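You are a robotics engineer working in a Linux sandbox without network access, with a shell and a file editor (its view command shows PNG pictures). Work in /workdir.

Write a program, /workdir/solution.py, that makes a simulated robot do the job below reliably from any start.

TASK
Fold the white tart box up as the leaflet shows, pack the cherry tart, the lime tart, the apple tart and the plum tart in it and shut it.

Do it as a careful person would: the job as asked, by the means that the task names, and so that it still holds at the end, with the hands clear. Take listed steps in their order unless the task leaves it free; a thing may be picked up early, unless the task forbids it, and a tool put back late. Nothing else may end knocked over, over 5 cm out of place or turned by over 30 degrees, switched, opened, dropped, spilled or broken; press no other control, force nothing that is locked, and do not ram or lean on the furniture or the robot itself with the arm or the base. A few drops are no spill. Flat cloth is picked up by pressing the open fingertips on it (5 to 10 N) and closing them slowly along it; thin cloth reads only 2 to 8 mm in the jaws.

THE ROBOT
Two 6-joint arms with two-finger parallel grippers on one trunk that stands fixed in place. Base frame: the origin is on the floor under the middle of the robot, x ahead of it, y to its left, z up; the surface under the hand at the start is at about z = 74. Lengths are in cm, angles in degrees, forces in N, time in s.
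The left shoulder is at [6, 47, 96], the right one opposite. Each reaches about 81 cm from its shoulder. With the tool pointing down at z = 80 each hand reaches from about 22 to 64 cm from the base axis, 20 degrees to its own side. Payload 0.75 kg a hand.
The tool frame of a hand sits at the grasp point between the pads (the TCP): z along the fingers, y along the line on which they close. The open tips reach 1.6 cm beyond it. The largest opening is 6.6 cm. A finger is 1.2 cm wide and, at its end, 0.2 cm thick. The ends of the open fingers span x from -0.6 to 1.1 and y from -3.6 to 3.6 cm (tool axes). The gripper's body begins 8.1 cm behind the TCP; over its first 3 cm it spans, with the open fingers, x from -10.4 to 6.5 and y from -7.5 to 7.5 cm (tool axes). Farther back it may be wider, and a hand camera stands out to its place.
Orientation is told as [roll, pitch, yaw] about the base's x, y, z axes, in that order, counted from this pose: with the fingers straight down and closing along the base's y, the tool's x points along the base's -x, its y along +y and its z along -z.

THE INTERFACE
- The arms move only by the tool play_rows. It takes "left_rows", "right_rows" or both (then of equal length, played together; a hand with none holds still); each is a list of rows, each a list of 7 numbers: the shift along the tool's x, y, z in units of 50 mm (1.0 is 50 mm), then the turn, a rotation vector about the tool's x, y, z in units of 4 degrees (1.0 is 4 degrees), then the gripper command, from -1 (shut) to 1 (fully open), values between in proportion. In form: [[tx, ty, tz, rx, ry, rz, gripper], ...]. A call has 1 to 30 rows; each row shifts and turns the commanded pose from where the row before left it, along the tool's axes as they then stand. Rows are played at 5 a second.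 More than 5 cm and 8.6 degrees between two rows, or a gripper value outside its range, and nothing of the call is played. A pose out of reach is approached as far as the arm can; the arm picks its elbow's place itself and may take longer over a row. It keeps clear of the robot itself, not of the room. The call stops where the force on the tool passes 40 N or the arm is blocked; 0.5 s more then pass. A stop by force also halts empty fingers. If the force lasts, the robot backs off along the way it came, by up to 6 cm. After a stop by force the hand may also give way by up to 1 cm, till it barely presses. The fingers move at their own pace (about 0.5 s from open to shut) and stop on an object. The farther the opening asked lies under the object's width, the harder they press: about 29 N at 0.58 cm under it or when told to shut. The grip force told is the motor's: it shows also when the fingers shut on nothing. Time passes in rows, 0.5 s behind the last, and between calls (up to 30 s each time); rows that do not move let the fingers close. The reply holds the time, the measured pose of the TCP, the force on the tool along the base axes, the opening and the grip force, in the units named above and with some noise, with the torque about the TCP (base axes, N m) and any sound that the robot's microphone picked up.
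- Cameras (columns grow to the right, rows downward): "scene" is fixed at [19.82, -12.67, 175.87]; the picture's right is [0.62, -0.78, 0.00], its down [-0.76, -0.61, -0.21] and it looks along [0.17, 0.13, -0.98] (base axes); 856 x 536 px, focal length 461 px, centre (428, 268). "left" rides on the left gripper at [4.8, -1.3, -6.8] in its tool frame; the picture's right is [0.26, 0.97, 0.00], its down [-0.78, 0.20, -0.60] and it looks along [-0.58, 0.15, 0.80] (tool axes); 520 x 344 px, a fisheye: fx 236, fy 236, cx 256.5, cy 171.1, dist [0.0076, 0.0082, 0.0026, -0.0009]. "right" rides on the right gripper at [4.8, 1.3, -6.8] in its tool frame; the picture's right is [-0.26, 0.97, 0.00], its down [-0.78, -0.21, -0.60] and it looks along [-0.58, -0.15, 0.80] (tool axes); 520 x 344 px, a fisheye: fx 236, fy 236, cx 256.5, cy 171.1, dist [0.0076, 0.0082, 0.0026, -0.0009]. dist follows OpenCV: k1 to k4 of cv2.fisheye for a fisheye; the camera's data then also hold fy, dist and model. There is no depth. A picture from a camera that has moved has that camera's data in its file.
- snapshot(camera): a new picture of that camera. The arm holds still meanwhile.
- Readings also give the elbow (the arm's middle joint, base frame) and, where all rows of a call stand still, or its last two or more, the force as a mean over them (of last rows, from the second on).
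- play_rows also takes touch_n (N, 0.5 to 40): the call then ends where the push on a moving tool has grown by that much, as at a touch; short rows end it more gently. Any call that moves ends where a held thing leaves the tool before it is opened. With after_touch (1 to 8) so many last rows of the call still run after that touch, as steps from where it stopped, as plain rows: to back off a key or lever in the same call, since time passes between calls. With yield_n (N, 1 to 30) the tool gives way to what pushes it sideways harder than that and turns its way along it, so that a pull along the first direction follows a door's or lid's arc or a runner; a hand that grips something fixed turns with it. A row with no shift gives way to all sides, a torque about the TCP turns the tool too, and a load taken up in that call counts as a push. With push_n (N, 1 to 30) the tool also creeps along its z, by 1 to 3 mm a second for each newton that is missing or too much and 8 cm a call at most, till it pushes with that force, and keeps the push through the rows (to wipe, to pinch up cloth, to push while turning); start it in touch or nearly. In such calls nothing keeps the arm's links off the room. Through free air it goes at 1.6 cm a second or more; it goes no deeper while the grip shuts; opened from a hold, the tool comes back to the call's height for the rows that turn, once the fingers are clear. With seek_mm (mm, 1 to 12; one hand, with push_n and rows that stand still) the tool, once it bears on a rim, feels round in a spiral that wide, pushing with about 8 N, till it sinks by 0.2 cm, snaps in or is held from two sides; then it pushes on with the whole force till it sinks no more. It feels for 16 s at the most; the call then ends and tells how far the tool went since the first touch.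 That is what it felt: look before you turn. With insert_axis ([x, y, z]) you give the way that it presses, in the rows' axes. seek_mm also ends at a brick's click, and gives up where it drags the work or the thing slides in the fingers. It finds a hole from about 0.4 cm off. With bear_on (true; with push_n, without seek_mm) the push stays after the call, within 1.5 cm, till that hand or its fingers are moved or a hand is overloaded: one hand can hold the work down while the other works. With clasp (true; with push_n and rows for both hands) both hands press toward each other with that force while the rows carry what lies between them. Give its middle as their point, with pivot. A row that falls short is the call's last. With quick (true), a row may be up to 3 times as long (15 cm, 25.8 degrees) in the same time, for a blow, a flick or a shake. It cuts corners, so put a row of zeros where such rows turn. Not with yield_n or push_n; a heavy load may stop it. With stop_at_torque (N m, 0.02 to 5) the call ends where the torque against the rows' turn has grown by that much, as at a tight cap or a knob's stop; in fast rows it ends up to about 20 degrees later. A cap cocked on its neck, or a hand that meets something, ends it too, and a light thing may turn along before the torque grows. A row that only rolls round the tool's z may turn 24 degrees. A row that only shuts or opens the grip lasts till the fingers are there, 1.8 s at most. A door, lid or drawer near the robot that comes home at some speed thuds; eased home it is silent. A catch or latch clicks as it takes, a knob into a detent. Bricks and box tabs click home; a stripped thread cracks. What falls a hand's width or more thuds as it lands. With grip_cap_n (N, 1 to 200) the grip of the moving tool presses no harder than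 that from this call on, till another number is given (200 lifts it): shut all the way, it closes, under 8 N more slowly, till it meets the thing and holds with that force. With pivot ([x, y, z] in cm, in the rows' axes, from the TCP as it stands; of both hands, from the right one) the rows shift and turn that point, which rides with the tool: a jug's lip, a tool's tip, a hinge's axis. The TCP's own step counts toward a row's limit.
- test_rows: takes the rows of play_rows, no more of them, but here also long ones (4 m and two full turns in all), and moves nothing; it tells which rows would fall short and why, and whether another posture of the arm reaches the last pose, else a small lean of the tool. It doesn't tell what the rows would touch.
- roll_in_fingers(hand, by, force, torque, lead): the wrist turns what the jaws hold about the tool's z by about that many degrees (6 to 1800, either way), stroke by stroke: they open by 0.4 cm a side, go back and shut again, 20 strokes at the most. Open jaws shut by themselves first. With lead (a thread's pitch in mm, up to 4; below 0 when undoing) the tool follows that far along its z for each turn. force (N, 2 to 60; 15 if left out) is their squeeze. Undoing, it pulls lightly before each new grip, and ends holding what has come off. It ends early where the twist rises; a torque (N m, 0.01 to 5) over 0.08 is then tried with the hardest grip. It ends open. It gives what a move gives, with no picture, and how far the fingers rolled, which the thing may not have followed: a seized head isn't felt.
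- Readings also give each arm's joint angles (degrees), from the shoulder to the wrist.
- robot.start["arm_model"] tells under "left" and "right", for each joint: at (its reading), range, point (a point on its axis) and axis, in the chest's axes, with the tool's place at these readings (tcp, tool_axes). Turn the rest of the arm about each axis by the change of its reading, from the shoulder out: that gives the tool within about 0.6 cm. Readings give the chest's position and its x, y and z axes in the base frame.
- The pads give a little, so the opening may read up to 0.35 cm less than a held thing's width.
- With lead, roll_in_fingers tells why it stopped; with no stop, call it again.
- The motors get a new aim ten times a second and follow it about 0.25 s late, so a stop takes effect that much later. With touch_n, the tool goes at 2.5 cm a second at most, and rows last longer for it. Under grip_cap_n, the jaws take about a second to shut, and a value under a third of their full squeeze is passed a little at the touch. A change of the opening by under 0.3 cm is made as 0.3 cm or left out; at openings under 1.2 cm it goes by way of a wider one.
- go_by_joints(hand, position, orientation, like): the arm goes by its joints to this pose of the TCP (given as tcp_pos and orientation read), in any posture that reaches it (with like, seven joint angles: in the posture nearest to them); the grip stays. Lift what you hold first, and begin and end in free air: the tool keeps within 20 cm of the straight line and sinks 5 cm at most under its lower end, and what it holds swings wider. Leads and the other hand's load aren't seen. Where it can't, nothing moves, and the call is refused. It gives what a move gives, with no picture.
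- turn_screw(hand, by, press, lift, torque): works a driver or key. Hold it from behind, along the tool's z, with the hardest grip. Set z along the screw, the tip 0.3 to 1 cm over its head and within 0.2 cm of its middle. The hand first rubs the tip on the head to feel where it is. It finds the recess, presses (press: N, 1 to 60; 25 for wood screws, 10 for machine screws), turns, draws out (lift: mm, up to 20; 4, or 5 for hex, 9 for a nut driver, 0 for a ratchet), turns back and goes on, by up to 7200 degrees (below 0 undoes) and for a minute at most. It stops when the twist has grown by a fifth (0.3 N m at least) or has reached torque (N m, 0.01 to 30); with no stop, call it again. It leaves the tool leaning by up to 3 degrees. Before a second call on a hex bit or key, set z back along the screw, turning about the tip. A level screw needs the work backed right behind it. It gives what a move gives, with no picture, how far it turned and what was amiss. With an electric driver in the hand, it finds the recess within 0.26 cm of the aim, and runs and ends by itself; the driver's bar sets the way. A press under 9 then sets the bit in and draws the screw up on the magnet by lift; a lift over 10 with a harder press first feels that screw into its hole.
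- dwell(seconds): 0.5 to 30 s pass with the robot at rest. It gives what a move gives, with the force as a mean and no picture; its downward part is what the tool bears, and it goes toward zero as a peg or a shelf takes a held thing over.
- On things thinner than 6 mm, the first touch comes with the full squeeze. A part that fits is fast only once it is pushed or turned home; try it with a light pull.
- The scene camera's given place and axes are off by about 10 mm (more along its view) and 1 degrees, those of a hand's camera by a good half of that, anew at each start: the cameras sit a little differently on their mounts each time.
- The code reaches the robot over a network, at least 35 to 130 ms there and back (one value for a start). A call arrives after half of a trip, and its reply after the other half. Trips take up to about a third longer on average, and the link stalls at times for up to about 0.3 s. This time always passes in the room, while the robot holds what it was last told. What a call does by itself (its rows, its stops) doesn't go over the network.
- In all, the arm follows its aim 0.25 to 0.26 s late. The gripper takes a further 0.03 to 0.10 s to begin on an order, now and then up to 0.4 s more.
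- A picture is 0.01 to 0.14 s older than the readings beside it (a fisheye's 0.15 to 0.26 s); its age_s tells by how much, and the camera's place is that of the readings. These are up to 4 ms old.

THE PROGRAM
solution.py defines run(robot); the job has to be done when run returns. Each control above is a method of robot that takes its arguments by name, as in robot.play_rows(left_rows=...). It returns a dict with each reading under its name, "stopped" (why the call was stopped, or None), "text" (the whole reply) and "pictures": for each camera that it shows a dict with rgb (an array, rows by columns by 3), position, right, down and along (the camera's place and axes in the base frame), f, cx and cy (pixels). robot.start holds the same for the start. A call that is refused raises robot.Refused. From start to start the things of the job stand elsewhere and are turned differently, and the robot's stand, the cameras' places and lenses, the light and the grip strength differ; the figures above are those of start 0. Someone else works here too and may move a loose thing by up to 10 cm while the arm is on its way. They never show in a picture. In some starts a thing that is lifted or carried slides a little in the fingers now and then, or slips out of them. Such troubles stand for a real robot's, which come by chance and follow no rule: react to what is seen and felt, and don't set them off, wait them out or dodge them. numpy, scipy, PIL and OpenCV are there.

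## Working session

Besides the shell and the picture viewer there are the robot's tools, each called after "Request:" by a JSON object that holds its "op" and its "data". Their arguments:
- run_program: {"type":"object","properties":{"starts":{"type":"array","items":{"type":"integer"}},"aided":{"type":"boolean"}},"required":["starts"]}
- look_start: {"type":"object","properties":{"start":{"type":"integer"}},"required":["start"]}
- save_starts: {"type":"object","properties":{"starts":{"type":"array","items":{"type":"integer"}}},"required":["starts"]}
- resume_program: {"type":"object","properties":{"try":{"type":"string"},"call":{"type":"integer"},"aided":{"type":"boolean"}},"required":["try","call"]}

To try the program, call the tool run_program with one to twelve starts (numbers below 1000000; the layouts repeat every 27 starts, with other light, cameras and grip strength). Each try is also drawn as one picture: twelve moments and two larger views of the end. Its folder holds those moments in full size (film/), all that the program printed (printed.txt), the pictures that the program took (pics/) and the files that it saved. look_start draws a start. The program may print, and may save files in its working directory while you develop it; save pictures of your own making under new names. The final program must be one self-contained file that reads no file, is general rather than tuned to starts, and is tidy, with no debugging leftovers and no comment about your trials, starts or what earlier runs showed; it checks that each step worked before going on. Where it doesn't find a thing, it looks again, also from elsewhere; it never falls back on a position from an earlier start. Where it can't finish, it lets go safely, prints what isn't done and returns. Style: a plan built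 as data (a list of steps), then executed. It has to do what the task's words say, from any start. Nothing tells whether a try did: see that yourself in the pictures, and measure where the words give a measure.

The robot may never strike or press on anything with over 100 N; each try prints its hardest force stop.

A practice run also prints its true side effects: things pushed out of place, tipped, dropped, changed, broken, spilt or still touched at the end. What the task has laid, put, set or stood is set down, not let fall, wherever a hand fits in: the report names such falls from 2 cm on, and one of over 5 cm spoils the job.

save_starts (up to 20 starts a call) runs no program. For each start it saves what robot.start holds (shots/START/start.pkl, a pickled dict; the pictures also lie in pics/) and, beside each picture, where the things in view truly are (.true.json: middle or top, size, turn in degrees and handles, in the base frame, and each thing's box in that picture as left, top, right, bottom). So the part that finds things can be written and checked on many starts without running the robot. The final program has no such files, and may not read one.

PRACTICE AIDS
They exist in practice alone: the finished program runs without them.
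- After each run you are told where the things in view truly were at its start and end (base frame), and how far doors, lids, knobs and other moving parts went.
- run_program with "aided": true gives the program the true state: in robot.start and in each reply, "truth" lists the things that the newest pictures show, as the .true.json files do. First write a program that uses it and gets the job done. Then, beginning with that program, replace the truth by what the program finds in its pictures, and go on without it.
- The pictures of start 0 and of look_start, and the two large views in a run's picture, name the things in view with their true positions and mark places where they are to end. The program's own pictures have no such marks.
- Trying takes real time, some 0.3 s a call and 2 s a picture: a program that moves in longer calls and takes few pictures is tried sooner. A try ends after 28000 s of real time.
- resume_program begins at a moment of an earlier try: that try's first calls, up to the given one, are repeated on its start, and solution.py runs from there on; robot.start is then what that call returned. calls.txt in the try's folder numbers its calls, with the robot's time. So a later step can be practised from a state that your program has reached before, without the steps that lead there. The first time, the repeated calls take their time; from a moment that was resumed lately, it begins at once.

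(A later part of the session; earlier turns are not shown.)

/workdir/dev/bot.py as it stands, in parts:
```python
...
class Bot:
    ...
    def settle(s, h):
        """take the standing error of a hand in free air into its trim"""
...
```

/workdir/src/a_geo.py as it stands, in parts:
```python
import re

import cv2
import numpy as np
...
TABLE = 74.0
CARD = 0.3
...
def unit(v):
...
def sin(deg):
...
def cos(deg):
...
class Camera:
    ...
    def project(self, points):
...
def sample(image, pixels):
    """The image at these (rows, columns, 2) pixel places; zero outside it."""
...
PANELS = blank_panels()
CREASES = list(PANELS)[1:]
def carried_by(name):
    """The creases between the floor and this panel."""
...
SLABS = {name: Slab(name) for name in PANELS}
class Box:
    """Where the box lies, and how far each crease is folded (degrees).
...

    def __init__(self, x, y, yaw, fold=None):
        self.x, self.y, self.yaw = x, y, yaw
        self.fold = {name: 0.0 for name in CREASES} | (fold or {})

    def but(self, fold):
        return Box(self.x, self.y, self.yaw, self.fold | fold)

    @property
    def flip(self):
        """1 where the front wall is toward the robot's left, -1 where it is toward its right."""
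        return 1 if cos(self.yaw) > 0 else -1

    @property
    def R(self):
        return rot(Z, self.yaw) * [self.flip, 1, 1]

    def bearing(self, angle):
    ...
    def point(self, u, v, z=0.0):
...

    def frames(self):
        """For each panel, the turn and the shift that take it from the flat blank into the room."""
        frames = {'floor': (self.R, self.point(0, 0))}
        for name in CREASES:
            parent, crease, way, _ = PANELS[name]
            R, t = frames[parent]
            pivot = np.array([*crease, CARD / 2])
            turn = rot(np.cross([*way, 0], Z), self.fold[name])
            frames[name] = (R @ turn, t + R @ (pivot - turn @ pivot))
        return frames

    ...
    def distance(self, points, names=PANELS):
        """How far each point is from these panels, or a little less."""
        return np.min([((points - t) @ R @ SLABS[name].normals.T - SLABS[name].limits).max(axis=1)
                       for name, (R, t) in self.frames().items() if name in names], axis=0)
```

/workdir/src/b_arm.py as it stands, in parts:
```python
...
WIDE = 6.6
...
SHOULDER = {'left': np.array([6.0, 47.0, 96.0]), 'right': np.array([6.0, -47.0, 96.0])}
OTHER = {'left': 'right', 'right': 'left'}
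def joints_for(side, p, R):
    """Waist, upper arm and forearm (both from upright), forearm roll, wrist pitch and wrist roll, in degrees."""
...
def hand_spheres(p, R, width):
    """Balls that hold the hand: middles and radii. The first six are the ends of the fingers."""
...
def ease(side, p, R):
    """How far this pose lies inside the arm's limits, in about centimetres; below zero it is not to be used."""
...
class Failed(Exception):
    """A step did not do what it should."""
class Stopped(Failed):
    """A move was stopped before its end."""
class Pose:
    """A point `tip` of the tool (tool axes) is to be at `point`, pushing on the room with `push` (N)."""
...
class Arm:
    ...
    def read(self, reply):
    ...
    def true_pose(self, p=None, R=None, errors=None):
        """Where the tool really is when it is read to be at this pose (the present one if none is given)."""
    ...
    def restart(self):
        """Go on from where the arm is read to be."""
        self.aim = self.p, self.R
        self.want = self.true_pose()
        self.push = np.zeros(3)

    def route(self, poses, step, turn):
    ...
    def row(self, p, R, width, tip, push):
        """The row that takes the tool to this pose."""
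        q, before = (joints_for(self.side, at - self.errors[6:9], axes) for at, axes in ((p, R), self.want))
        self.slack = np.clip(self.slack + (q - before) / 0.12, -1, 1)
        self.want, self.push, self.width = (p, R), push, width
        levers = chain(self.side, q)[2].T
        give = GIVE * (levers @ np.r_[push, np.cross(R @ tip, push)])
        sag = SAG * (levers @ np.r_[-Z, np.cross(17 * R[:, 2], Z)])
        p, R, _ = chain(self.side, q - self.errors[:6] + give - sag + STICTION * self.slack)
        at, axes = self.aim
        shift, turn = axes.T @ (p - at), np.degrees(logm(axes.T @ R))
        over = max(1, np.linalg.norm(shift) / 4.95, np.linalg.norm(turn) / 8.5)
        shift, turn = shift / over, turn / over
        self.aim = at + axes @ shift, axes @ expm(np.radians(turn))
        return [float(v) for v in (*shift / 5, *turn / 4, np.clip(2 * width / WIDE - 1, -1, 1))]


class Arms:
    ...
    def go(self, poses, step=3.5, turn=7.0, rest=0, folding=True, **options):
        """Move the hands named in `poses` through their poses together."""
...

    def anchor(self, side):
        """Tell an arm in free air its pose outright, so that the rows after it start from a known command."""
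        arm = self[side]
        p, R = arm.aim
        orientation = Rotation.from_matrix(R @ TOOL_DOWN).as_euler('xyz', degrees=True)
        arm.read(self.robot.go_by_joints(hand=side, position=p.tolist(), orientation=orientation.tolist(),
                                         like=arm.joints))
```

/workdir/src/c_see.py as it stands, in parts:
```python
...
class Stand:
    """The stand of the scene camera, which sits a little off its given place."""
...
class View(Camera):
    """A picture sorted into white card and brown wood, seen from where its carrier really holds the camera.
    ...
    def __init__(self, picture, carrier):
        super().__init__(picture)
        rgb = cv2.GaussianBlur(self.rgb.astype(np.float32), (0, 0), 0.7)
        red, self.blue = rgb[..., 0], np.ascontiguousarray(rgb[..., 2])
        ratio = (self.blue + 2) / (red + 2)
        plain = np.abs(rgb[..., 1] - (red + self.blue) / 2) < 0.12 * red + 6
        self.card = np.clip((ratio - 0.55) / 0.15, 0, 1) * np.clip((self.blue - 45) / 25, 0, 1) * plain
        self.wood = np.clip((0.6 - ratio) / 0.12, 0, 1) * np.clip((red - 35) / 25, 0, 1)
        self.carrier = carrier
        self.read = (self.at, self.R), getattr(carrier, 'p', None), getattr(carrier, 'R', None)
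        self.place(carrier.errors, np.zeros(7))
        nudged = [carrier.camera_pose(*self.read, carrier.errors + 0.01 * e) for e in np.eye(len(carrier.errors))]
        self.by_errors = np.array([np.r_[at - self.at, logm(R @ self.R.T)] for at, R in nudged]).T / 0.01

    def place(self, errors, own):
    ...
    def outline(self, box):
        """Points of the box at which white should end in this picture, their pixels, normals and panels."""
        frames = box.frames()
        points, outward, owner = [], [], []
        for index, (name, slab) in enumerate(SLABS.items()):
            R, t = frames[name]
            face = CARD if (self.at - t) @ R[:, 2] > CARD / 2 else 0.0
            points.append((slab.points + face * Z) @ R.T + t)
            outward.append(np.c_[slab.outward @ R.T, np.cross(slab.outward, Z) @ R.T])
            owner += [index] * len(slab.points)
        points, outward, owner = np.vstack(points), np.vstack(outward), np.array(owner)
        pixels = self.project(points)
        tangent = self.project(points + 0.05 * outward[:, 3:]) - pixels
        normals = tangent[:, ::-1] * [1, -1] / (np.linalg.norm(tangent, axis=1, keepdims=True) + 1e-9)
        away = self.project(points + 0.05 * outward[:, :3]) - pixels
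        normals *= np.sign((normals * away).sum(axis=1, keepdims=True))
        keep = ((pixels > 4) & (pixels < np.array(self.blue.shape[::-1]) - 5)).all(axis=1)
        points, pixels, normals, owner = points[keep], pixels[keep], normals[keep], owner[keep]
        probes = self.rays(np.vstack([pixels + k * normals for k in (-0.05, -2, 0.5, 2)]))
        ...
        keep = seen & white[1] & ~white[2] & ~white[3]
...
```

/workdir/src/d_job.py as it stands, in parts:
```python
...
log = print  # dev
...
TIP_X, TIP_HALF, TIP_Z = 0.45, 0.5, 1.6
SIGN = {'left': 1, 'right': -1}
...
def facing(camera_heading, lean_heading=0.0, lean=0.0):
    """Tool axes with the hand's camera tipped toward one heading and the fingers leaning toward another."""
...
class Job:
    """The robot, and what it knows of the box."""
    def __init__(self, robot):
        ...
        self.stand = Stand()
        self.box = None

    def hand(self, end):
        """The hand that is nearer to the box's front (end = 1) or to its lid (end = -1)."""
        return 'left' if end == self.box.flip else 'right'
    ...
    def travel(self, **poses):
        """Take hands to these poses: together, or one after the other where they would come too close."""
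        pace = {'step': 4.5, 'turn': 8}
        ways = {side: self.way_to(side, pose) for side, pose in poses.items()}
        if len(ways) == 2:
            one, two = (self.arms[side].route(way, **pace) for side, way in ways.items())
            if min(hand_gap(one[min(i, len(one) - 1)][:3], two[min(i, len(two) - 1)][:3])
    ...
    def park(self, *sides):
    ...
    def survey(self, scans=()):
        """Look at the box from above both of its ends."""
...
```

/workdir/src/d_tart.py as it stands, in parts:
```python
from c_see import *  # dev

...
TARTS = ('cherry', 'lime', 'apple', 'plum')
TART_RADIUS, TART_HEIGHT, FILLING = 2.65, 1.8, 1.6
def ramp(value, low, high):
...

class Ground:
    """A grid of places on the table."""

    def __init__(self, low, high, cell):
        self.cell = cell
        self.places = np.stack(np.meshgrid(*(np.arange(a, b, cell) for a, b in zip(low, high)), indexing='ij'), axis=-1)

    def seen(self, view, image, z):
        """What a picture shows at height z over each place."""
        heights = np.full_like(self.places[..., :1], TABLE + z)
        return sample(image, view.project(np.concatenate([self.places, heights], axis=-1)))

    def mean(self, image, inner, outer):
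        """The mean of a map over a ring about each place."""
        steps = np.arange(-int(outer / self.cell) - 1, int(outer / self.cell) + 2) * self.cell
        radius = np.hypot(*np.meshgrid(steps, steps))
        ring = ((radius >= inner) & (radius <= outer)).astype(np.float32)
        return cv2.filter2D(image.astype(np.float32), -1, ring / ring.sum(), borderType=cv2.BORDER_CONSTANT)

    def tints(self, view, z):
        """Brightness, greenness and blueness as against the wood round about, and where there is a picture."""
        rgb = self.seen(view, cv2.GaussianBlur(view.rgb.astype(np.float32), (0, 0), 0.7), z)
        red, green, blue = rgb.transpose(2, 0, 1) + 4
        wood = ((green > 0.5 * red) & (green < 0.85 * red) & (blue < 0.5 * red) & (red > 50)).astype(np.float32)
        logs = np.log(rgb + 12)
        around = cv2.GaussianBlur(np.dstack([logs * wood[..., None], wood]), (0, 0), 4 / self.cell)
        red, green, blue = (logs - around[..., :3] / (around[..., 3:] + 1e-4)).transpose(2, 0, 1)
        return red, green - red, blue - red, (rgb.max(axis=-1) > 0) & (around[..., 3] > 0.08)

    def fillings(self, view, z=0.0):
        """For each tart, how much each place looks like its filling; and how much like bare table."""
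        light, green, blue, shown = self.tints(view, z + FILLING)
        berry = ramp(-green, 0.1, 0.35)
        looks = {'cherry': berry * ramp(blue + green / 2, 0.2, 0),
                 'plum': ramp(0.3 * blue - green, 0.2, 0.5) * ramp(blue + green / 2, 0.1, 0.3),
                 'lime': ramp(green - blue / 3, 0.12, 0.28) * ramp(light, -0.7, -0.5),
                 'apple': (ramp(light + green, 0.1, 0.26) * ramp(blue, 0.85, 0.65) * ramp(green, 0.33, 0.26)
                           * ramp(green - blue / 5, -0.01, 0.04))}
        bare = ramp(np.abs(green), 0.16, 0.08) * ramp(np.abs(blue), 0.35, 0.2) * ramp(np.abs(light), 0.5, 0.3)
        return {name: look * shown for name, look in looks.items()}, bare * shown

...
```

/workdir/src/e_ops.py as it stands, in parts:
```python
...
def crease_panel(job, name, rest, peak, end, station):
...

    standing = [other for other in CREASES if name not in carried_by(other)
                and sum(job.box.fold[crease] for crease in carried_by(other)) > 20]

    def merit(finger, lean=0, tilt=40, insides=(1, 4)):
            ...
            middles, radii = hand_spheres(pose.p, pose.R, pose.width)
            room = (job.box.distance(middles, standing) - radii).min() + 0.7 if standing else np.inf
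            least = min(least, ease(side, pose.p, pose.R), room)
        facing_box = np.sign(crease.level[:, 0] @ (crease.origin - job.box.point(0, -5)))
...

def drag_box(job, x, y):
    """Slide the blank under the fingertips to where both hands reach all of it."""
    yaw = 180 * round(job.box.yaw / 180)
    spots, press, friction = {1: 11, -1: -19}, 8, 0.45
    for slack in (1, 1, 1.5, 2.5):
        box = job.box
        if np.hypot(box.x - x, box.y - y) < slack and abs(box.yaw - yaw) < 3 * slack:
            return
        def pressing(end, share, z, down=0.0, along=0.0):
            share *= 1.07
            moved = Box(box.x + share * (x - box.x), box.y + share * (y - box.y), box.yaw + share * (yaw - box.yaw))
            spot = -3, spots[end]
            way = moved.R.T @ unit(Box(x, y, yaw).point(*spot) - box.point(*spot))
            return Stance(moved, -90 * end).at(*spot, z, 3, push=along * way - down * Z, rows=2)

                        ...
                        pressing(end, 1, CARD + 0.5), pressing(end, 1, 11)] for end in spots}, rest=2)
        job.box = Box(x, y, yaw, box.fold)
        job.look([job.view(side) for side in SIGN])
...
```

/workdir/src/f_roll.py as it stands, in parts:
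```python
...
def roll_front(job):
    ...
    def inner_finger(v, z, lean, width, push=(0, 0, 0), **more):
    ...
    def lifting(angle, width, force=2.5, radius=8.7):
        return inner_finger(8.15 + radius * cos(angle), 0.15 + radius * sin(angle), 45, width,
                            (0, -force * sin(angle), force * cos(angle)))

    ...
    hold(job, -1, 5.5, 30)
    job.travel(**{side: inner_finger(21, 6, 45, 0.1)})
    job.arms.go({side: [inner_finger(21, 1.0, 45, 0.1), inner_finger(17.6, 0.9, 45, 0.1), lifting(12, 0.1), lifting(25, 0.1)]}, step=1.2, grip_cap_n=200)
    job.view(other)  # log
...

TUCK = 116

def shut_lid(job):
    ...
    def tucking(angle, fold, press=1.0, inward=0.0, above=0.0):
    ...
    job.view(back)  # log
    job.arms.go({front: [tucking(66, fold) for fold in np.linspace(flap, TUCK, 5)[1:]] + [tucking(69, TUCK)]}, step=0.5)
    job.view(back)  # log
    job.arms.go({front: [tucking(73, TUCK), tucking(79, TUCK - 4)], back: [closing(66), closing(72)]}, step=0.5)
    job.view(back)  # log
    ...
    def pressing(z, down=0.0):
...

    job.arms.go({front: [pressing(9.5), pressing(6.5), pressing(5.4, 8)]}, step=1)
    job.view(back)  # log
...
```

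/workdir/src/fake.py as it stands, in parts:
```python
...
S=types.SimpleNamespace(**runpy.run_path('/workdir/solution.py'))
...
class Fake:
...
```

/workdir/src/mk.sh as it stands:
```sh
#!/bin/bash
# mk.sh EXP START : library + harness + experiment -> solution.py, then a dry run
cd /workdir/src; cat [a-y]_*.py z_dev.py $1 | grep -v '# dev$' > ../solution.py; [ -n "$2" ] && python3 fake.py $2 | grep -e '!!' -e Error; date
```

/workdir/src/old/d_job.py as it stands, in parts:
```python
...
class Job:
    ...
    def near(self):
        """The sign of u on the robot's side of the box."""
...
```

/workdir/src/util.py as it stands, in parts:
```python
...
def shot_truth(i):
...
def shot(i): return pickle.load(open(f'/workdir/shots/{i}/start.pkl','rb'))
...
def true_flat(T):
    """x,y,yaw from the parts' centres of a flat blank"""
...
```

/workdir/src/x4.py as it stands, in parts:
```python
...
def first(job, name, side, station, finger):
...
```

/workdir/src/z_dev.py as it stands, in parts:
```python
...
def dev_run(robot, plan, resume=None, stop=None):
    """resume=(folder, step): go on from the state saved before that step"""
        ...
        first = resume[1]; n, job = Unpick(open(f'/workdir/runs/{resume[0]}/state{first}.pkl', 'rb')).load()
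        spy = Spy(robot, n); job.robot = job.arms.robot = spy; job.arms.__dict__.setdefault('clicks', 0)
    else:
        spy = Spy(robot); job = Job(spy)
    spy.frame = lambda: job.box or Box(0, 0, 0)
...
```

```bash
cd /workdir/src; git init -q . 2>/dev/null; mv d_tart.py c_tart.py; python3 - <<'E'
s=open('c_tart.py').read()
a=s.index("class Ground:")
s=s[:a]+'''class Ground:
    """A grid of places on the table, and maps over it."""

    def __init__(self, low, high, cell):
        self.low, self.cell = np.array(low), cell
        self.places = np.stack(np.meshgrid(*(np.arange(a, b, cell) for a, b in zip(low, high)), indexing='ij'), axis=-1)

    def at(self, image, points):
        """A map's values at these points."""
        return sample(image, ((np.atleast_2d(points)[None, :, :2] - self.low) / self.cell)[..., ::-1])[0]

    def best(self, image):
        return self.places.reshape(-1, 2)[image.argmax()]

    def distance_to(self, mask):
        return self.cell * cv2.distanceTransform(np.uint8(~mask), cv2.DIST_L2, cv2.DIST_MASK_PRECISE)

    def off(self, point):
        return np.linalg.norm(self.places - point[:2], axis=-1)

    def under(self, boxes):
        """The places that any of these boxes covers."""
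        mask = np.zeros(self.places.shape[:2], np.uint8)
        for box in boxes:
            for name, (R, t) in box.frames().items():
                corners = np.array(PANELS[name][3]) @ R[:2, :2].T + t[:2]
                cv2.fillConvexPoly(mask, np.int32(np.round((corners - self.low) / self.cell))[:, ::-1].copy(), 1)
        return mask > 0

    def mean(self, image, inner, outer):
        """The mean of a map over a ring about each place."""
        steps = np.arange(-int(outer / self.cell) - 1, int(outer / self.cell) + 2) * self.cell
        radius = np.hypot(*np.meshgrid(steps, steps))
        ring = ((radius >= inner) & (radius <= outer)).astype(np.float32)
        return cv2.filter2D(image.astype(np.float32), -1, ring / ring.sum(), borderType=cv2.BORDER_CONSTANT)

    def looks(self, view, z):
        """How much each place at height z looks like each tart's filling, like bare 'table' and like 'card'."""
        pixels = view.project(np.dstack([self.places, np.full(self.places.shape[:2], TABLE + z)]))
        logs, wood = sample(np.log(view.smooth + 12), pixels), sample(view.wood, pixels)
        usual = np.median(np.log(view.smooth[view.wood >= min(view.wood.max(), 0.9)] + 12), axis=0)
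        around = cv2.GaussianBlur(np.dstack([logs * wood[..., None], wood]), (0, 0), 4 / self.cell)
        light, green, blue = (logs - (around[..., :3] + 0.03 * usual) / (around[..., 3:] + 0.03)).transpose(2, 0, 1)
        green, blue = green - light, blue - light
        looks = {'cherry': ramp(-green, 0.1, 0.35) * ramp(blue + green / 2, 0.2, 0),
                 'plum': ramp(0.3 * blue - green, 0.2, 0.5) * ramp(blue + green / 2, 0.1, 0.3),
                 'lime': ramp(green - blue / 3, 0.12, 0.28) * ramp(light, -0.7, -0.5),
                 'apple': (ramp(light + green, 0.1, 0.26) * ramp(blue, 0.85, 0.65) * ramp(green, 0.33, 0.26)
                           * ramp(green - blue / 5, -0.01, 0.04)),
                 'table': ramp(np.abs(green), 0.16, 0.08) * ramp(np.abs(blue), 0.35, 0.2) * ramp(np.abs(light), 0.5, 0.3),
                 'card': sample(view.card, pixels)}
        return {name: look * (logs.min(axis=-1) > 2) for name, look in looks.items()}

    def likeness(self, looks, name):
        """How well this tart would explain the picture at each place: 1 at best."""
        alone = ramp(self.mean(looks['table'] + looks['card'], 3.2, 4.4), 0.1, 0.5)
        return (self.mean(looks[name], 0, 2.0) - 2 * self.mean(looks[name], 3.2, 4.4)) * alone


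TABLETOP = Ground((18, -52), (84, 52), 0.25)


def locate_tart(view, name, near):
    """The middle of a tart that a picture shows whole, not far from this place; None if it shows none."""
    ground = Ground(near[:2] - 16, near[:2] + 16, 0.125)
    looks = ground.looks(view, FILLING)
    likeness = ground.likeness(looks, name)
    if likeness.max() < 0.7:
        return None
    middle = ground.best(likeness)
    for _ in range(4):
        weight = looks[name] * (ground.off(middle) < TART_RADIUS + 0.2)
        middle = (ground.places * weight[..., None]).sum(axis=(0, 1)) / weight.sum()
    return middle
'''
open('c_tart.py','w').write(s)
s=open('c_see.py').read()
s=s.replace("        rgb = cv2.GaussianBlur(self.rgb","        self.smooth = rgb = cv2.GaussianBlur(self.rgb")
open('c_see.py','w').write(s)
s=open('d_job.py').read()
s=s.replace("from c_see import *","from c_tart import *")
s=s.replace("        self.box = None\n","        self.box = None\n        self.bench = None\n        self.tarts, self.packed, self.elbow_room = {}, [], None\n")
s=s.replace("        pace = {'step': 4.5, 'turn': 8}\n","        pace = {'step': 4.5, 'turn': 8}\n        for side in poses:\n            self.arms[side].trim = np.zeros(3)\n")
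open('d_job.py','w').write(s)
s=open('b_arm.py').read()
s=s.replace("        self.push = np.zeros(3)\n","        self.push, self.trim = np.zeros(3), np.zeros(3)\n")
s=s.replace("for at, axes in ((p, R), self.want))","for at, axes in ((p + self.trim, R), self.told))")
s=s.replace("        self.want, self.push, self.width = (p, R), push, width\n","        self.want, self.told, self.push, self.width = (p, R), (p + self.trim, R), push, width\n")
s=s.replace("        self.want = self.true_pose()\n","        self.want = self.told = self.true_pose()\n")
s=s.replace('''    def anchor(self, side):''','''    def settle(self, side, pose, within=0.15, **options):
        """Go to a pose, and trim the hand's commands from here on by what the readings show it to miss."""
        arm = self[side]
        for _ in range(3):
            self.go({side: [pose]}, rest=1, **options)
            p, R = arm.true_pose()
            miss = pose.p - p + (pose.R - R) @ pose.tip
            if np.linalg.norm(miss) < within:
                return
            arm.trim = np.clip(arm.trim + 0.7 * miss, -1, 1)

    def anchor(self, side):''')
open('b_arm.py','w').write(s)
s=open('z_dev.py').read()
s=s.replace("job.arms.__dict__.setdefault('clicks', 0)","job.arms.__dict__.setdefault('clicks', 0)\n        for a in job.arms.arm.values(): a.__dict__.setdefault('trim', np.zeros(3)); a.__dict__.setdefault('told', a.want)\n        for k, v in dict(tarts={}, packed=[], elbow_room=None, bench=None).items(): job.__dict__.setdefault(k, v)")
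open('z_dev.py','w').write(s)
E
cat > g_pack.py <<'E'
from f_roll import *  # dev


# ---------------------------------------------------------------- the tarts

SLOTS = [(u, v) for u in (3.3, -3.3) for v in (2.9, -3.7)]
GRIP_AT = 0.6    # the fingertips' height over the table as they take a tart
GENTLE = 4.0    # N
LOW, HIGH = 2.4, 6.8    # how far a tart is lifted to pass over another, and over a wall


def scout(job):
    """Look over the table for the tarts, for its near edge and for whatever else stands on it."""
    votes = {name: 0 for name in TARTS if name not in job.packed}
    free = TABLETOP.under([job.box])
    bare = np.zeros_like(free)
    for count, (x, y, camera) in enumerate(((36, 27, -20), (48, 22, 25), (33, 16, -70), (46, 30, -45), (30, 22, 40))):
        job.travel(**{side: Pose([x, y * sign, TABLE + 19], facing(camera * sign), width=WIDE)
                      for side, sign in SIGN.items()})
        for view in map(job.view, ('scene', *SIGN)):
            looks = TABLETOP.looks(view, FILLING)
            for name in votes:
                votes[name] += ramp(TABLETOP.likeness(looks, name), 0.5, 0.9)
            if view.fisheye:
                bare |= TABLETOP.mean(TABLETOP.looks(view, 0)['table'], 0, 0.8) > 0.6
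        missing = [name for name in votes if votes[name].max() < 1.5]
        if count >= 2 and not missing:
            break
    else:
        raise Failed(f'the {missing[0]} tart is not to be seen')
    for name in votes:
        job.tarts[name] = TABLETOP.best(cv2.GaussianBlur(votes[name], (0, 0), 2))
        free |= TABLETOP.off(job.tarts[name]) < TART_RADIUS + 1.5
    free = TABLETOP.mean(free | bare, 0, 1.5) > 0.5
    job.elbow_room = TABLETOP.distance_to(~free)
    if job.bench is None:
        ahead = np.abs(TABLETOP.places[0, :, 1]) < 30
        edge = np.percentile(TABLETOP.places[bare[:, ahead].argmax(axis=0), 0, 0], 30)
        job.bench = Box(np.clip(edge + 9, 39.5, 41), 2.5 * job.box.flip, 180 * round(job.box.yaw / 180))
        log('   EDGE', edge)  # log
    log('   TARTS', job.tarts, {name: round(float(v.max()), 1) for name, v in votes.items()})  # log
    cv2.imwrite(f'room{job.robot.n}.png', np.uint8(np.clip(job.elbow_room * 30, 0, 255))[::-1, ::-1])  # log


class Grasp:
    """A hand round a tart, with its fingers leaning the way that its camera looks."""

    def __init__(self, side, look, lean):
        self.side, self.look, self.lean, self.R = side, look, lean, facing(look, look, lean)

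    def at(self, place, lift=0.0, width=WIDE, back=0.0, rows=1):
        rim = TART_HEIGHT - 0.5
        tip = 0.35, 0, TIP_Z - (rim - GRIP_AT) / cos(self.lean) + TIP_HALF * sin(self.lean)
        return Pose(np.r_[place, TABLE + rim + lift] - back * self.R[:, 2], self.R, tip, width, rows=rows)

    def merit(self, job, name, place):
        """How well the hand fits round the tart at this place: below zero it does not."""
        pose = self.at(place)
        middles, radii = hand_spheres(pose.p, pose.R, WIDE)
        least = min(2, ease(self.side, pose.p, pose.R) - 0.5, ease(self.side, pose.p + HIGH * Z, pose.R) - 0.5,
                    (job.box.distance(middles, standing(job.box)) - radii).min() + 0.5)
        for other in set(job.tarts) - {name}:
            least = min(least, (np.linalg.norm(middles[:6, :2] - job.tarts[other], axis=1) - radii[:6]).min() - TART_RADIUS)
        low = ramp(middles[:, 2] - radii - TABLE, 13, 3)
        crowded = (np.maximum(radii + 1 - TABLETOP.at(job.elbow_room, middles), 0) * low).sum()
        return least - 0.5 * np.tanh(crowded / 8) * (least > 0) * least - self.lean / 60


def best_grasp(job, name, place, sides=SIGN, leans=range(0, 41, 5)):
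    """The merit of the best way to have a hand round the tart at this place, and that way."""
    options = []
    for side in sides:
        toward = place - SHOULDER[side][:2]
        for look in np.degrees(np.arctan2(toward[1], toward[0])) + np.arange(-90, 91, 7.5):
            for lean in leans:
                grasp = Grasp(side, look, lean)
                roll = joints_for(side, grasp.at(place).p, grasp.R)[5]
                options.append((grasp.merit(job, name, place) - abs(roll) / 900 - np.linalg.norm(toward) / 900, grasp))
    return max(options, key=lambda option: option[0])


def find_tart(job, name):
    """Bring a hand over a tart and see where it is now. Returns the way to take it."""
    for _ in range(6):
        merit, grasp = best_grasp(job, name, job.tarts[name])
        job.park(OTHER[grasp.side])
        job.travel(**{grasp.side: grasp.at(job.tarts[name], back=7)})
        seen = locate_tart(job.view(grasp.side), name, job.tarts[name])
        log('   TART', name, grasp.side, round(grasp.look), grasp.lean, round(merit, 2), job.tarts[name], seen)  # log
        if seen is None:
            scout(job)
            continue
        moved, job.tarts[name] = np.linalg.norm(seen - job.tarts[name]), seen
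        if moved < 1.5:
            return grasp
    raise Failed(f'the {name} tart is not where it was seen')


def carry(job, name, grasp, goal, ending):
    """Take a tart with a light grip, carry it low, and set it down at the goal with the hand as in `ending`."""
    side, start = grasp.side, job.tarts[name]
    arm = job.arms[side]
    floors = [CARD * (job.box.distance(np.r_[place, TABLE][None])[0] < 0.5) for place in (start, goal)]
    job.arms.settle(side, grasp.at(start, back=2.2), step=2)
    job.view(side)  # log
    job.arms.go({side: [grasp.at(start)]}, step=0.8, rest=1)
    job.arms.go({side: [grasp.at(start, width=0, rows=8)]}, grip_cap_n=GENTLE)
    if not 4.4 < arm.opening < 5.8:
        raise Stopped(f'the {name} tart is not in the jaws')
    line = np.linspace(start, goal, 25)
    walled = job.box.distance(np.c_[line, np.full(25, TABLE + 3)], standing(job.box)) < 7
    rise = line[max(walled.argmax() - 1, 0)] if walled.any() else goal
    top = HIGH if walled.any() else LOW
    rise, turned = (start, grasp) if floors[0] and walled[0] else (rise, ending)
    try:
        job.arms.go({side: [grasp.at(start, LOW, 0, rows=3), turned.at(rise, LOW, 0), turned.at(rise, top, 0),
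                            ending.at(goal, top, 0)]}, step=2, turn=6, folding=False)
        job.arms.settle(side, ending.at(goal, LOW, 0), step=1.2, folding=False)
        job.arms.go({side: [ending.at(goal, floors[1] - floors[0] - 0.1, 0)]}, step=0.6, rest=1, folding=False)
    finally:
        p, R = arm.true_pose()
        job.tarts[name] = (p + R @ ending.at(goal).tip)[:2]
    job.arms.go({side: [ending.at(goal, floors[1] - floors[0], rows=4)]})
    job.arms.go({side: [ending.at(goal, back=2), ending.at(goal, 5, back=3)]}, step=1.5, rest=2, grip_cap_n=200)
    seen = locate_tart(job.view(side), name, goal)
    log('   SET', name, goal, seen)  # log
    if seen is None or np.linalg.norm(seen - goal) > 1.2:
        raise Stopped(f'the {name} tart is not where it was set down')
    job.tarts[name] = seen


def lane(job):
    """How far each place on the table is from the box, on its way to the bench and there."""
    return TABLETOP.distance_to(TABLETOP.under(job.box.toward(job.bench, share) for share in np.linspace(0, 1.07, 9)))


def set_aside(job, name, grasp, reach=62.0):
    """Move a tart to a free place out of the box's way, at most this far from the hand's shoulder."""
    room = np.minimum.reduce([job.elbow_room - 4, lane(job) - KEEP_OFF, (reach - TABLETOP.off(SHOULDER[grasp.side])) / 2,
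                              (TABLETOP.off(SHOULDER[grasp.side]) - 30) / 2, 41 - np.abs(TABLETOP.places[..., 1])]
                             + [TABLETOP.off(place) - 8 for other, place in job.tarts.items() if other != name])
    goal = TABLETOP.best(np.minimum(room, 1.2) - TABLETOP.off(job.tarts[name]) / 40)
    merit, ending = best_grasp(job, name, goal, [grasp.side], [grasp.lean])
    log('   ASIDE', name, goal, round(float(TABLETOP.at(room.astype(np.float32), goal)[0]), 1), round(ending.look), round(merit, 2))  # log
    carry(job, name, grasp, goal, ending)


KEEP_OFF = 5.0


def make_room(job):
    """Set aside the tarts that the blank or the fingers round it would meet."""
    for name in TARTS:
        if TABLETOP.at(lane(job), job.tarts[name])[0] < KEEP_OFF - 0.3:
            set_aside(job, name, find_tart(job, name))


def pack(job, name):
    """Put a tart in a free corner of the box; one that is too far off to be taken upright is brought nearer first."""
    for _ in range(2):
        grasp = find_tart(job, name)
        goals = [job.box.point(*slot)[:2] for slot in SLOTS]
        goals = [goal for goal in goals if all(np.linalg.norm(goal - job.tarts[other]) > 3 for other in job.packed)]
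        options = [(*best_grasp(job, name, goal, [grasp.side], [grasp.lean]), goal) for goal in goals]
        merit, ending, goal = max(options, key=lambda option: option[0])
        log('   PACK', name, goal, round(ending.look), round(merit, 2))  # log
        if merit + grasp.lean / 60 > 0.1:
            carry(job, name, grasp, goal, ending)
            job.packed.append(name)
            return
        set_aside(job, name, grasp, 56)
    raise Failed(f'no way was found to set the {name} tart in the box')
E
python3 - <<'E'
s=open('/workdir/src/a_geo.py').read()
s=s.replace('''    @property
    def flip(self):''','''    def toward(self, goal, share):
        """The box on its way to where another lies."""
        return Box(self.x + share * (goal.x - self.x), self.y + share * (goal.y - self.y),
                   self.yaw + share * (goal.yaw - self.yaw), self.fold)

    @property
    def flip(self):''')
s+='''

def standing(box):
    """The panels that stand up from the table."""
    return [name for name in CREASES if sum(box.fold[crease] for crease in carried_by(name)) > 20]
'''
s=s.replace('''        return np.min([((points - t) @ R @ SLABS[name].normals.T - SLABS[name].limits).max(axis=1)
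                       for name, (R, t) in self.frames().items() if name in names], axis=0)''','''        return np.min([((points - t) @ R @ SLABS[name].normals.T - SLABS[name].limits).max(axis=1)
                       for name, (R, t) in self.frames.items() if name in names] + [np.full(len(points), 99.0)], axis=0)''')
s=s.replace("    def frames(self):","    @cached_property\n    def frames(self):").replace("import re\n","import re\nfrom functools import cached_property\n")
open('/workdir/src/a_geo.py','w').write(s)
s=open('/workdir/src/e_ops.py').read()
s=s.replace('''def drag_box(job, x, y):
    """Slide the blank under the fingertips to where both hands reach all of it."""
    yaw = 180 * round(job.box.yaw / 180)
''','''def drag_box(job):
    """Slide the blank under the fingertips to where both hands reach all of it."""
    bench = job.bench
''')
s=s.replace("np.hypot(box.x - x, box.y - y) < slack and abs(box.yaw - yaw) < 3 * slack","np.hypot(box.x - bench.x, box.y - bench.y) < slack and abs(box.yaw - bench.yaw) < 3 * slack")
s=s.replace('''            share *= 1.07
            moved = Box(box.x + share * (x - box.x), box.y + share * (y - box.y), box.yaw + share * (yaw - box.yaw))
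            spot = -3, spots[end]
            way = moved.R.T @ unit(Box(x, y, yaw).point(*spot) - box.point(*spot))
''','''            moved, spot = box.toward(bench, 1.07 * share), (-3, spots[end])
            way = moved.R.T @ unit(bench.point(*spot) - box.point(*spot))
''')
s=s.replace("job.box = Box(x, y, yaw, box.fold)","job.box = box.toward(bench, 1)")
s=s.replace('''    standing = [other for other in CREASES if name not in carried_by(other)
                and sum(job.box.fold[crease] for crease in carried_by(other)) > 20]
''','''    walls = [other for other in standing(job.box) if name not in carried_by(other)]
''').replace("            room = (job.box.distance(middles, standing) - radii).min() + 0.7 if standing else np.inf\n","            room = (job.box.distance(middles, walls) - radii).min() + 0.7\n")
open('/workdir/src/e_ops.py','w').write(s)
E
sed -i 's/\.frames()/.frames/g' [a-y]_*.py util.py; cat fake.py
```

```text
import sys, os, pickle, json, numpy as np
N=int(sys.argv[1]) if len(sys.argv)>1 else 0; os.environ['START']=str(N)
sys.path.insert(0,'/workdir')
import runpy, types
S=types.SimpleNamespace(**runpy.run_path('/workdir/solution.py'))
from scipy.spatial.transform import Rotation as Rot
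from util import *
class Fake:
    Refused=RuntimeError
    def __init__(s):
        s.start=shot(N%27); s.start['truth']=list(shot_truth(N%27).values()); s.cur=dict(s.start); s.cur['text']='clock'; s.rows=0
    def play_rows(s,**k):
        for h in('left','right'):
            p,R=np.array(s.cur[h+'_tcp_pos']),Rot.from_euler('xyz',s.cur[h+'_orientation'],degrees=True).as_matrix()@S.TOOL_DOWN
            for r in k.get(h+'_rows',[]):
                assert np.linalg.norm(r[:3])<=1.0 and np.linalg.norm(r[3:6])*4<=8.6
                p=p+R@np.array(r[:3])*5; R=R@Rot.from_rotvec(np.radians(np.array(r[3:6])*4)).as_matrix(); s.cur[h+'_width']=round((r[6]+1)*3.3,2)
            s.cur[h+'_tcp_pos'],s.cur[h+'_orientation']=p,Rot.from_matrix(R@S.TOOL_DOWN).as_euler('xyz',degrees=True)
        s.cur['clock']+=.6+.2*max(len(k.get(h+'_rows',[])) for h in('left','right'))
        return dict(s.cur)
    def go_by_joints(s,hand,position,orientation,like):
        s.cur[hand+'_tcp_pos'],s.cur[hand+'_orientation']=position,orientation; s.cur['clock']+=2; return dict(s.cur)
    def dwell(s,seconds): return dict(s.cur)
    def snapshot(s,camera): return dict(s.cur)
FOLD={}
def look(job,cameras,scans=()):
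    for folds in scans:
        if len(folds[0])>1: job.box=job.box.but(folds[next(FOLD.setdefault(str(folds[0]),iter([-1]*50)))]); continue
        for n in folds[0]:
            if 'ear' in n and len(scans)==3 and 'side' in str(scans[0][0]): continue
            job.box=job.box.but({n:next(FOLD.setdefault(n,iter([0]+([7,28,65] if 'ear' not in n else [])+[90]*50)))})
    return 1
if not os.environ.get('REAL_LOOK'): S.Job.look=look
F=Fake(); S.run(F); print('!! sim time',F.cur['clock'])
```

```bash
cd /workdir/src; python3 - <<'E'
s=open('f_roll.py').read()
s=s.replace("0.15 + radius * sin(angle), 45, width,\n                            (0, -force","0.15 + radius * sin(angle), np.interp(angle, (12, 40), (40, 45)), width,\n                            (0, -force")
s=s.replace("inner_finger(21, 6, 45, 0.1)","inner_finger(22, 6, 40, 0.1)").replace("[inner_finger(21, 1.0, 45, 0.1), inner_finger(17.6, 0.9, 45, 0.1),","[inner_finger(20.3, 2.4, 40, 0.1), inner_finger(19.1, 0.9, 40, 0.1), inner_finger(17.6, 0.9, 40, 0.1),")
s=s.replace('''    job.arms.go({front: [tucking(66, fold) for fold in np.linspace(flap, TUCK, 5)[1:]] + [tucking(69, TUCK)]}, step=0.5)
''','''    job.arms.go({front: [tucking(66, fold, 1, 1.5) for fold in np.linspace(flap, TUCK, 5)[1:]]}, step=0.5)
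    job.arms.settle(front, tucking(69, TUCK, 1, 1.5), within=0.25, step=0.5)
''')
s=s.replace("tucking(73, TUCK), tucking(79, TUCK - 4)]","tucking(73, TUCK, 1, 1.5), tucking(79, TUCK - 4, 1, 1.5)]").replace("TUCK = 116","TUCK = 112")
s=s.replace("pressing(5.4, 8)]","pressing(5.2, 4)]")
open('f_roll.py','w').write(s)
s=open('d_job.py').read()
s+='''

def review(job):
    """Look at the box afresh."""
    job.survey()
'''
open('d_job.py','w').write(s)
s=open('fake.py').read()
s=s.replace("s.cur[h+'_width']=round((r[6]+1)*3.3,2)","s.cur[h+'_width']=round((r[6]+1)*3.3,2)\n            s.cap=k.get('grip_cap_n',getattr(s,'cap',200))\n            if s.cap==S.GENTLE: s.cur[h+'_width']=max(s.cur[h+'_width'],5.2)")
s=s.replace("F=Fake();","""G=S.scout.__globals__; G['locate_tart']=lambda view,name,near: np.array(near)
_scout=G['scout']; _like=S.Ground.likeness
S.Ground.likeness=lambda g,looks,name: np.float32(g.off(np.array(shot_truth(N%27)[name+' tart']['centre']))<.5)
S.Job.view=lambda job,c: S.View(shot(N%27)['pictures'][c],S.Stand())
_fit=G['fit']
def fit(box,*a,**k): return S.Box(*true_flat(shot_truth(N%27))),1
G['fit']=fit; G['search']=lambda box,*a: box
F=Fake();""")
s=s.replace("if 'ear' in n and len(scans)==3","if 'ear' in n and len(scans)==3").replace("[7,28,65] if","[28] if n=='inner' else [28,52] if n=='flap' else [28,53] if").replace("[90]*50","[90 if n not in('inner','flap') else 52]*50")
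open('fake.py','w').write(s)
E
cat > x3.py <<'E'
PLAN = [(find_box,), (scout,), (make_room,), (drag_box,), (crease_panel, 'inner', 22, 90, 1, 0), (drag_box,), (crease_panel, 'side+', 80, 147, 1, 6.3), (drag_box,), (crease_panel, 'side-', 80, 147, 1, 5),
        (drag_box,), (fold_ears, 1), (fold_ears, -1), (roll_front,), (review,), *((pack, name) for name in TARTS), (review,),
        (crease_panel, 'flap', 45, 100, -1, 0), (crease_panel, 'wing+', 86, 160, -1, -21), (crease_panel, 'wing-', 86, 160, -1, -21), (review,), (shut_lid,), (wait,)]
_attempt = attempt
def attempt(job, step, *a): (step(job, *a) if step in (roll_front, shut_lid) else _attempt(job, step, *a))
def run(robot): dev_run(robot, PLAN)
E
echo "def wait(job): job.robot.dwell(seconds=10); job.view('scene')" >> z_dev.py
./mk.sh x3.py; for i in 0 3 15; do python3 fake.py $i 2>&1 | grep -e '!!' -e Error -e File -e TART -e ASIDE -e PACK -e EDGE -e FAIL -e RETRY| cut -c1-200; done
```

```text
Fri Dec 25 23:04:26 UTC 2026
   EDGE 25.349999999999998
   TARTS {'cherry': array([44., 38.]), 'lime': array([ 33.5, -30.5]), 'apple': array([30.5, 34.5]), 'plum': array([ 58.75, -30.25])} {'cherry': 9.0, 'lime': 9.0, 'apple': 9.0, 'plum': 9.0}
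   TART lime right 113 0 1.42 [ 33.5 -30.5] [ 33.5 -30.5]
   ASIDE lime [ 61.25 -22.  ] 0.6 24 -3.5
   !!EASE 16 right [-2.2 17. ] [24.35 86.56  2.08  0.   91.36  0.  ]
   !!EASE 17 right [-2.2  0. ] [24.35 86.56  2.08  0.   91.36  0.  ]
   !!EASE 18 right [-2.2  0. ] [24.35 86.56  2.08  0.   91.36  0.  ]
   !!EASE 19 right [-2.2  0. ] [24.35 86.56  2.08  0.   91.36  0.  ]
   !!EASE 20 right [-3.  4.] [24.35 88.9   2.08  0.   89.01 -0.  ]
   !!EASE 21 right [-3.  0.] [24.35 88.88  2.08  0.   89.04  0.  ]
   !!EASE 22 right [-2.6  0. ] [24.35 87.87  2.08  0.   90.05  0.  ]
   !!EASE 23 right [-1.2  0. ] [26.69 81.48  2.08 -0.   96.44 -5.42]
   !!EASE 34 left [-2. 11.] [-39.46  80.03   2.08  -0.    97.89  50.54]
   !!EASE 35 left [-2.  0.] [-39.46  79.57   2.08  -0.    98.35  50.54]
   !!EASE 40 left [-2.  1.] [-39.46  79.57   2.08  -0.    98.35  50.54]
   !!EASE 45 left [-2.  1.] [-39.46  79.57   2.08  -0.    98.35  50.54]
   !!EASE 51 left [-2.  1.] [-39.46  79.57   2.08  -0.    98.35  50.54]
   !!GAP 107 [ 2.1 25. ]
   !!GAP 108 [2.2 0. ]
   TART cherry left -58 0 1.59 [44. 38.] [44. 38.]
   PACK cherry [42.8  5.4] -49 0.59
   TART lime right 24 15 1.68 [ 61.25 -22.  ] [ 61.25 -22.  ]
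   PACK lime [42.8 -1.2] 66 0.14
   TART apple left 18 0 1.53 [30.5 34.5] [30.5 34.5]
   PACK apple [36.2 -1.2] -50 0.35
   TART plum right 63 0 1.06 [ 58.75 -30.25] [ 58.75 -30.25]
   PACK plum [36.2  5.4] 150 -2.81
   ASIDE plum [ 56.75 -25.75] 0.5 8 1.81
   TART plum right 8 0 1.81 [ 56.75 -25.75] [ 56.75 -25.75]
   PACK plum [36.2  5.4] 150 -2.81
   ASIDE plum [ 56.75 -25.75] 0.5 8 1.81
   RETRY no way was found to set the plum tart in the box
FAILED no way was found to set the plum tart in the box
FAILED no way was found to set the plum tart in the box
!! sim time 416.19999999999993
   EDGE 25.0
   TARTS {'cherry': array([39. , 33.5]), 'lime': array([ 47.25, -30.  ]), 'apple': array([65. , 19.5]), 'plum': array([ 56.5 , -31.25])} {'cherry': 9.0, 'lime': 9.0, 'apple': 9.0, 'plum': 9.0}
   TART lime right -23 0 1.57 [ 47.25 -30.  ] [ 47.25 -30.  ]
   ASIDE lime [ 43.  -36.5] 1.2 46 1.82
   !!EASE 35 left [-2. 11.] [-39.46  80.03   2.08  -0.    97.89  50.54]
   !!EASE 36 left [-2.  0.] [-39.46  79.57   2.08  -0.    98.35  50.54]
   !!EASE 41 left [-2.  1.] [-39.46  79.57   2.08  -0.    98.35  50.54]
   !!EASE 46 left [-2.  1.] [-39.46  79.57   2.08  -0.    98.35  50.54]
   !!EASE 52 left [-2.  1.] [-39.46  79.57   2.08  -0.    98.35  50.54]
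   !!GAP 108 [ 2.1 25. ]
   !!GAP 109 [2.2 0. ]
   TART cherry left -75 0 1.64 [39.  33.5] [39.  33.5]
   PACK cherry [36.2 -1.2] -133 0.65
   TART lime right 46 0 1.82 [ 43.  -36.5] [ 43.  -36.5]
   PACK lime [42.8 -1.2] 141 -0.23
   ASIDE lime [ 43.  -36.5] 1.2 46 1.82
   TART lime right 46 0 1.82 [ 43.  -36.5] [ 43.  -36.5]
   PACK lime [42.8 -1.2] 141 -0.23
   ASIDE lime [ 43.  -36.5] 1.2 46 1.82
   RETRY no way was found to set the lime tart in the box
FAILED no way was found to set the lime tart in the box
FAILED no way was found to set the lime tart in the box
!! sim time 363.4
   EDGE 28.75
   TARTS {'cherry': array([39. , 33.5]), 'lime': array([ 40.75, -38.25]), 'apple': array([67.75, 30.25]), 'plum': array([ 53.5, -34.5])} {'cherry': 9.0, 'lime': 9.0, 'apple': 9.0, 'plum': 9.0}
   TART cherry left -52 0 0.97 [39.  33.5] [39.  33.5]
   ASIDE cherry [57.5 32.5] 0.5 -53 1.57
   !!EASE 35 right [-2. 11.] [ 39.46  80.03   2.08   0.    97.89 -50.54]
   !!EASE 36 right [-2.  0.] [ 39.46  79.57   2.08   0.    98.35 -50.54]
   !!EASE 41 right [-2.  1.] [ 39.46  79.57   2.08   0.    98.35 -50.54]
   !!EASE 46 right [-2.  1.] [ 39.46  79.57   2.08   0.    98.35 -50.54]
   !!EASE 52 right [-2.  1.] [ 39.46  79.57   2.08   0.    98.35 -50.54]
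   !!GAP 108 [ 2.1 25. ]
   !!GAP 109 [2.2 0. ]
   TART cherry left -53 0 1.57 [57.5 32.5] [57.5 32.5]
   PACK cherry [36.2  1.2] -42 0.72
   TART lime right -76 10 1.53 [ 40.75 -38.25] [ 40.75 -38.25]
   PACK lime [42.8  1.2] 38 0.87
   TART apple left -15 25 0.83 [67.75 30.25] [67.75 30.25]
   PACK apple [42.8 -5.4] -55 0.3
   TART plum right 60 0 1.58 [ 53.5 -34.5] [ 53.5 -34.5]
   PACK plum [36.2 -5.4] 47 0.58
!! sim time 570.5999999999999
```

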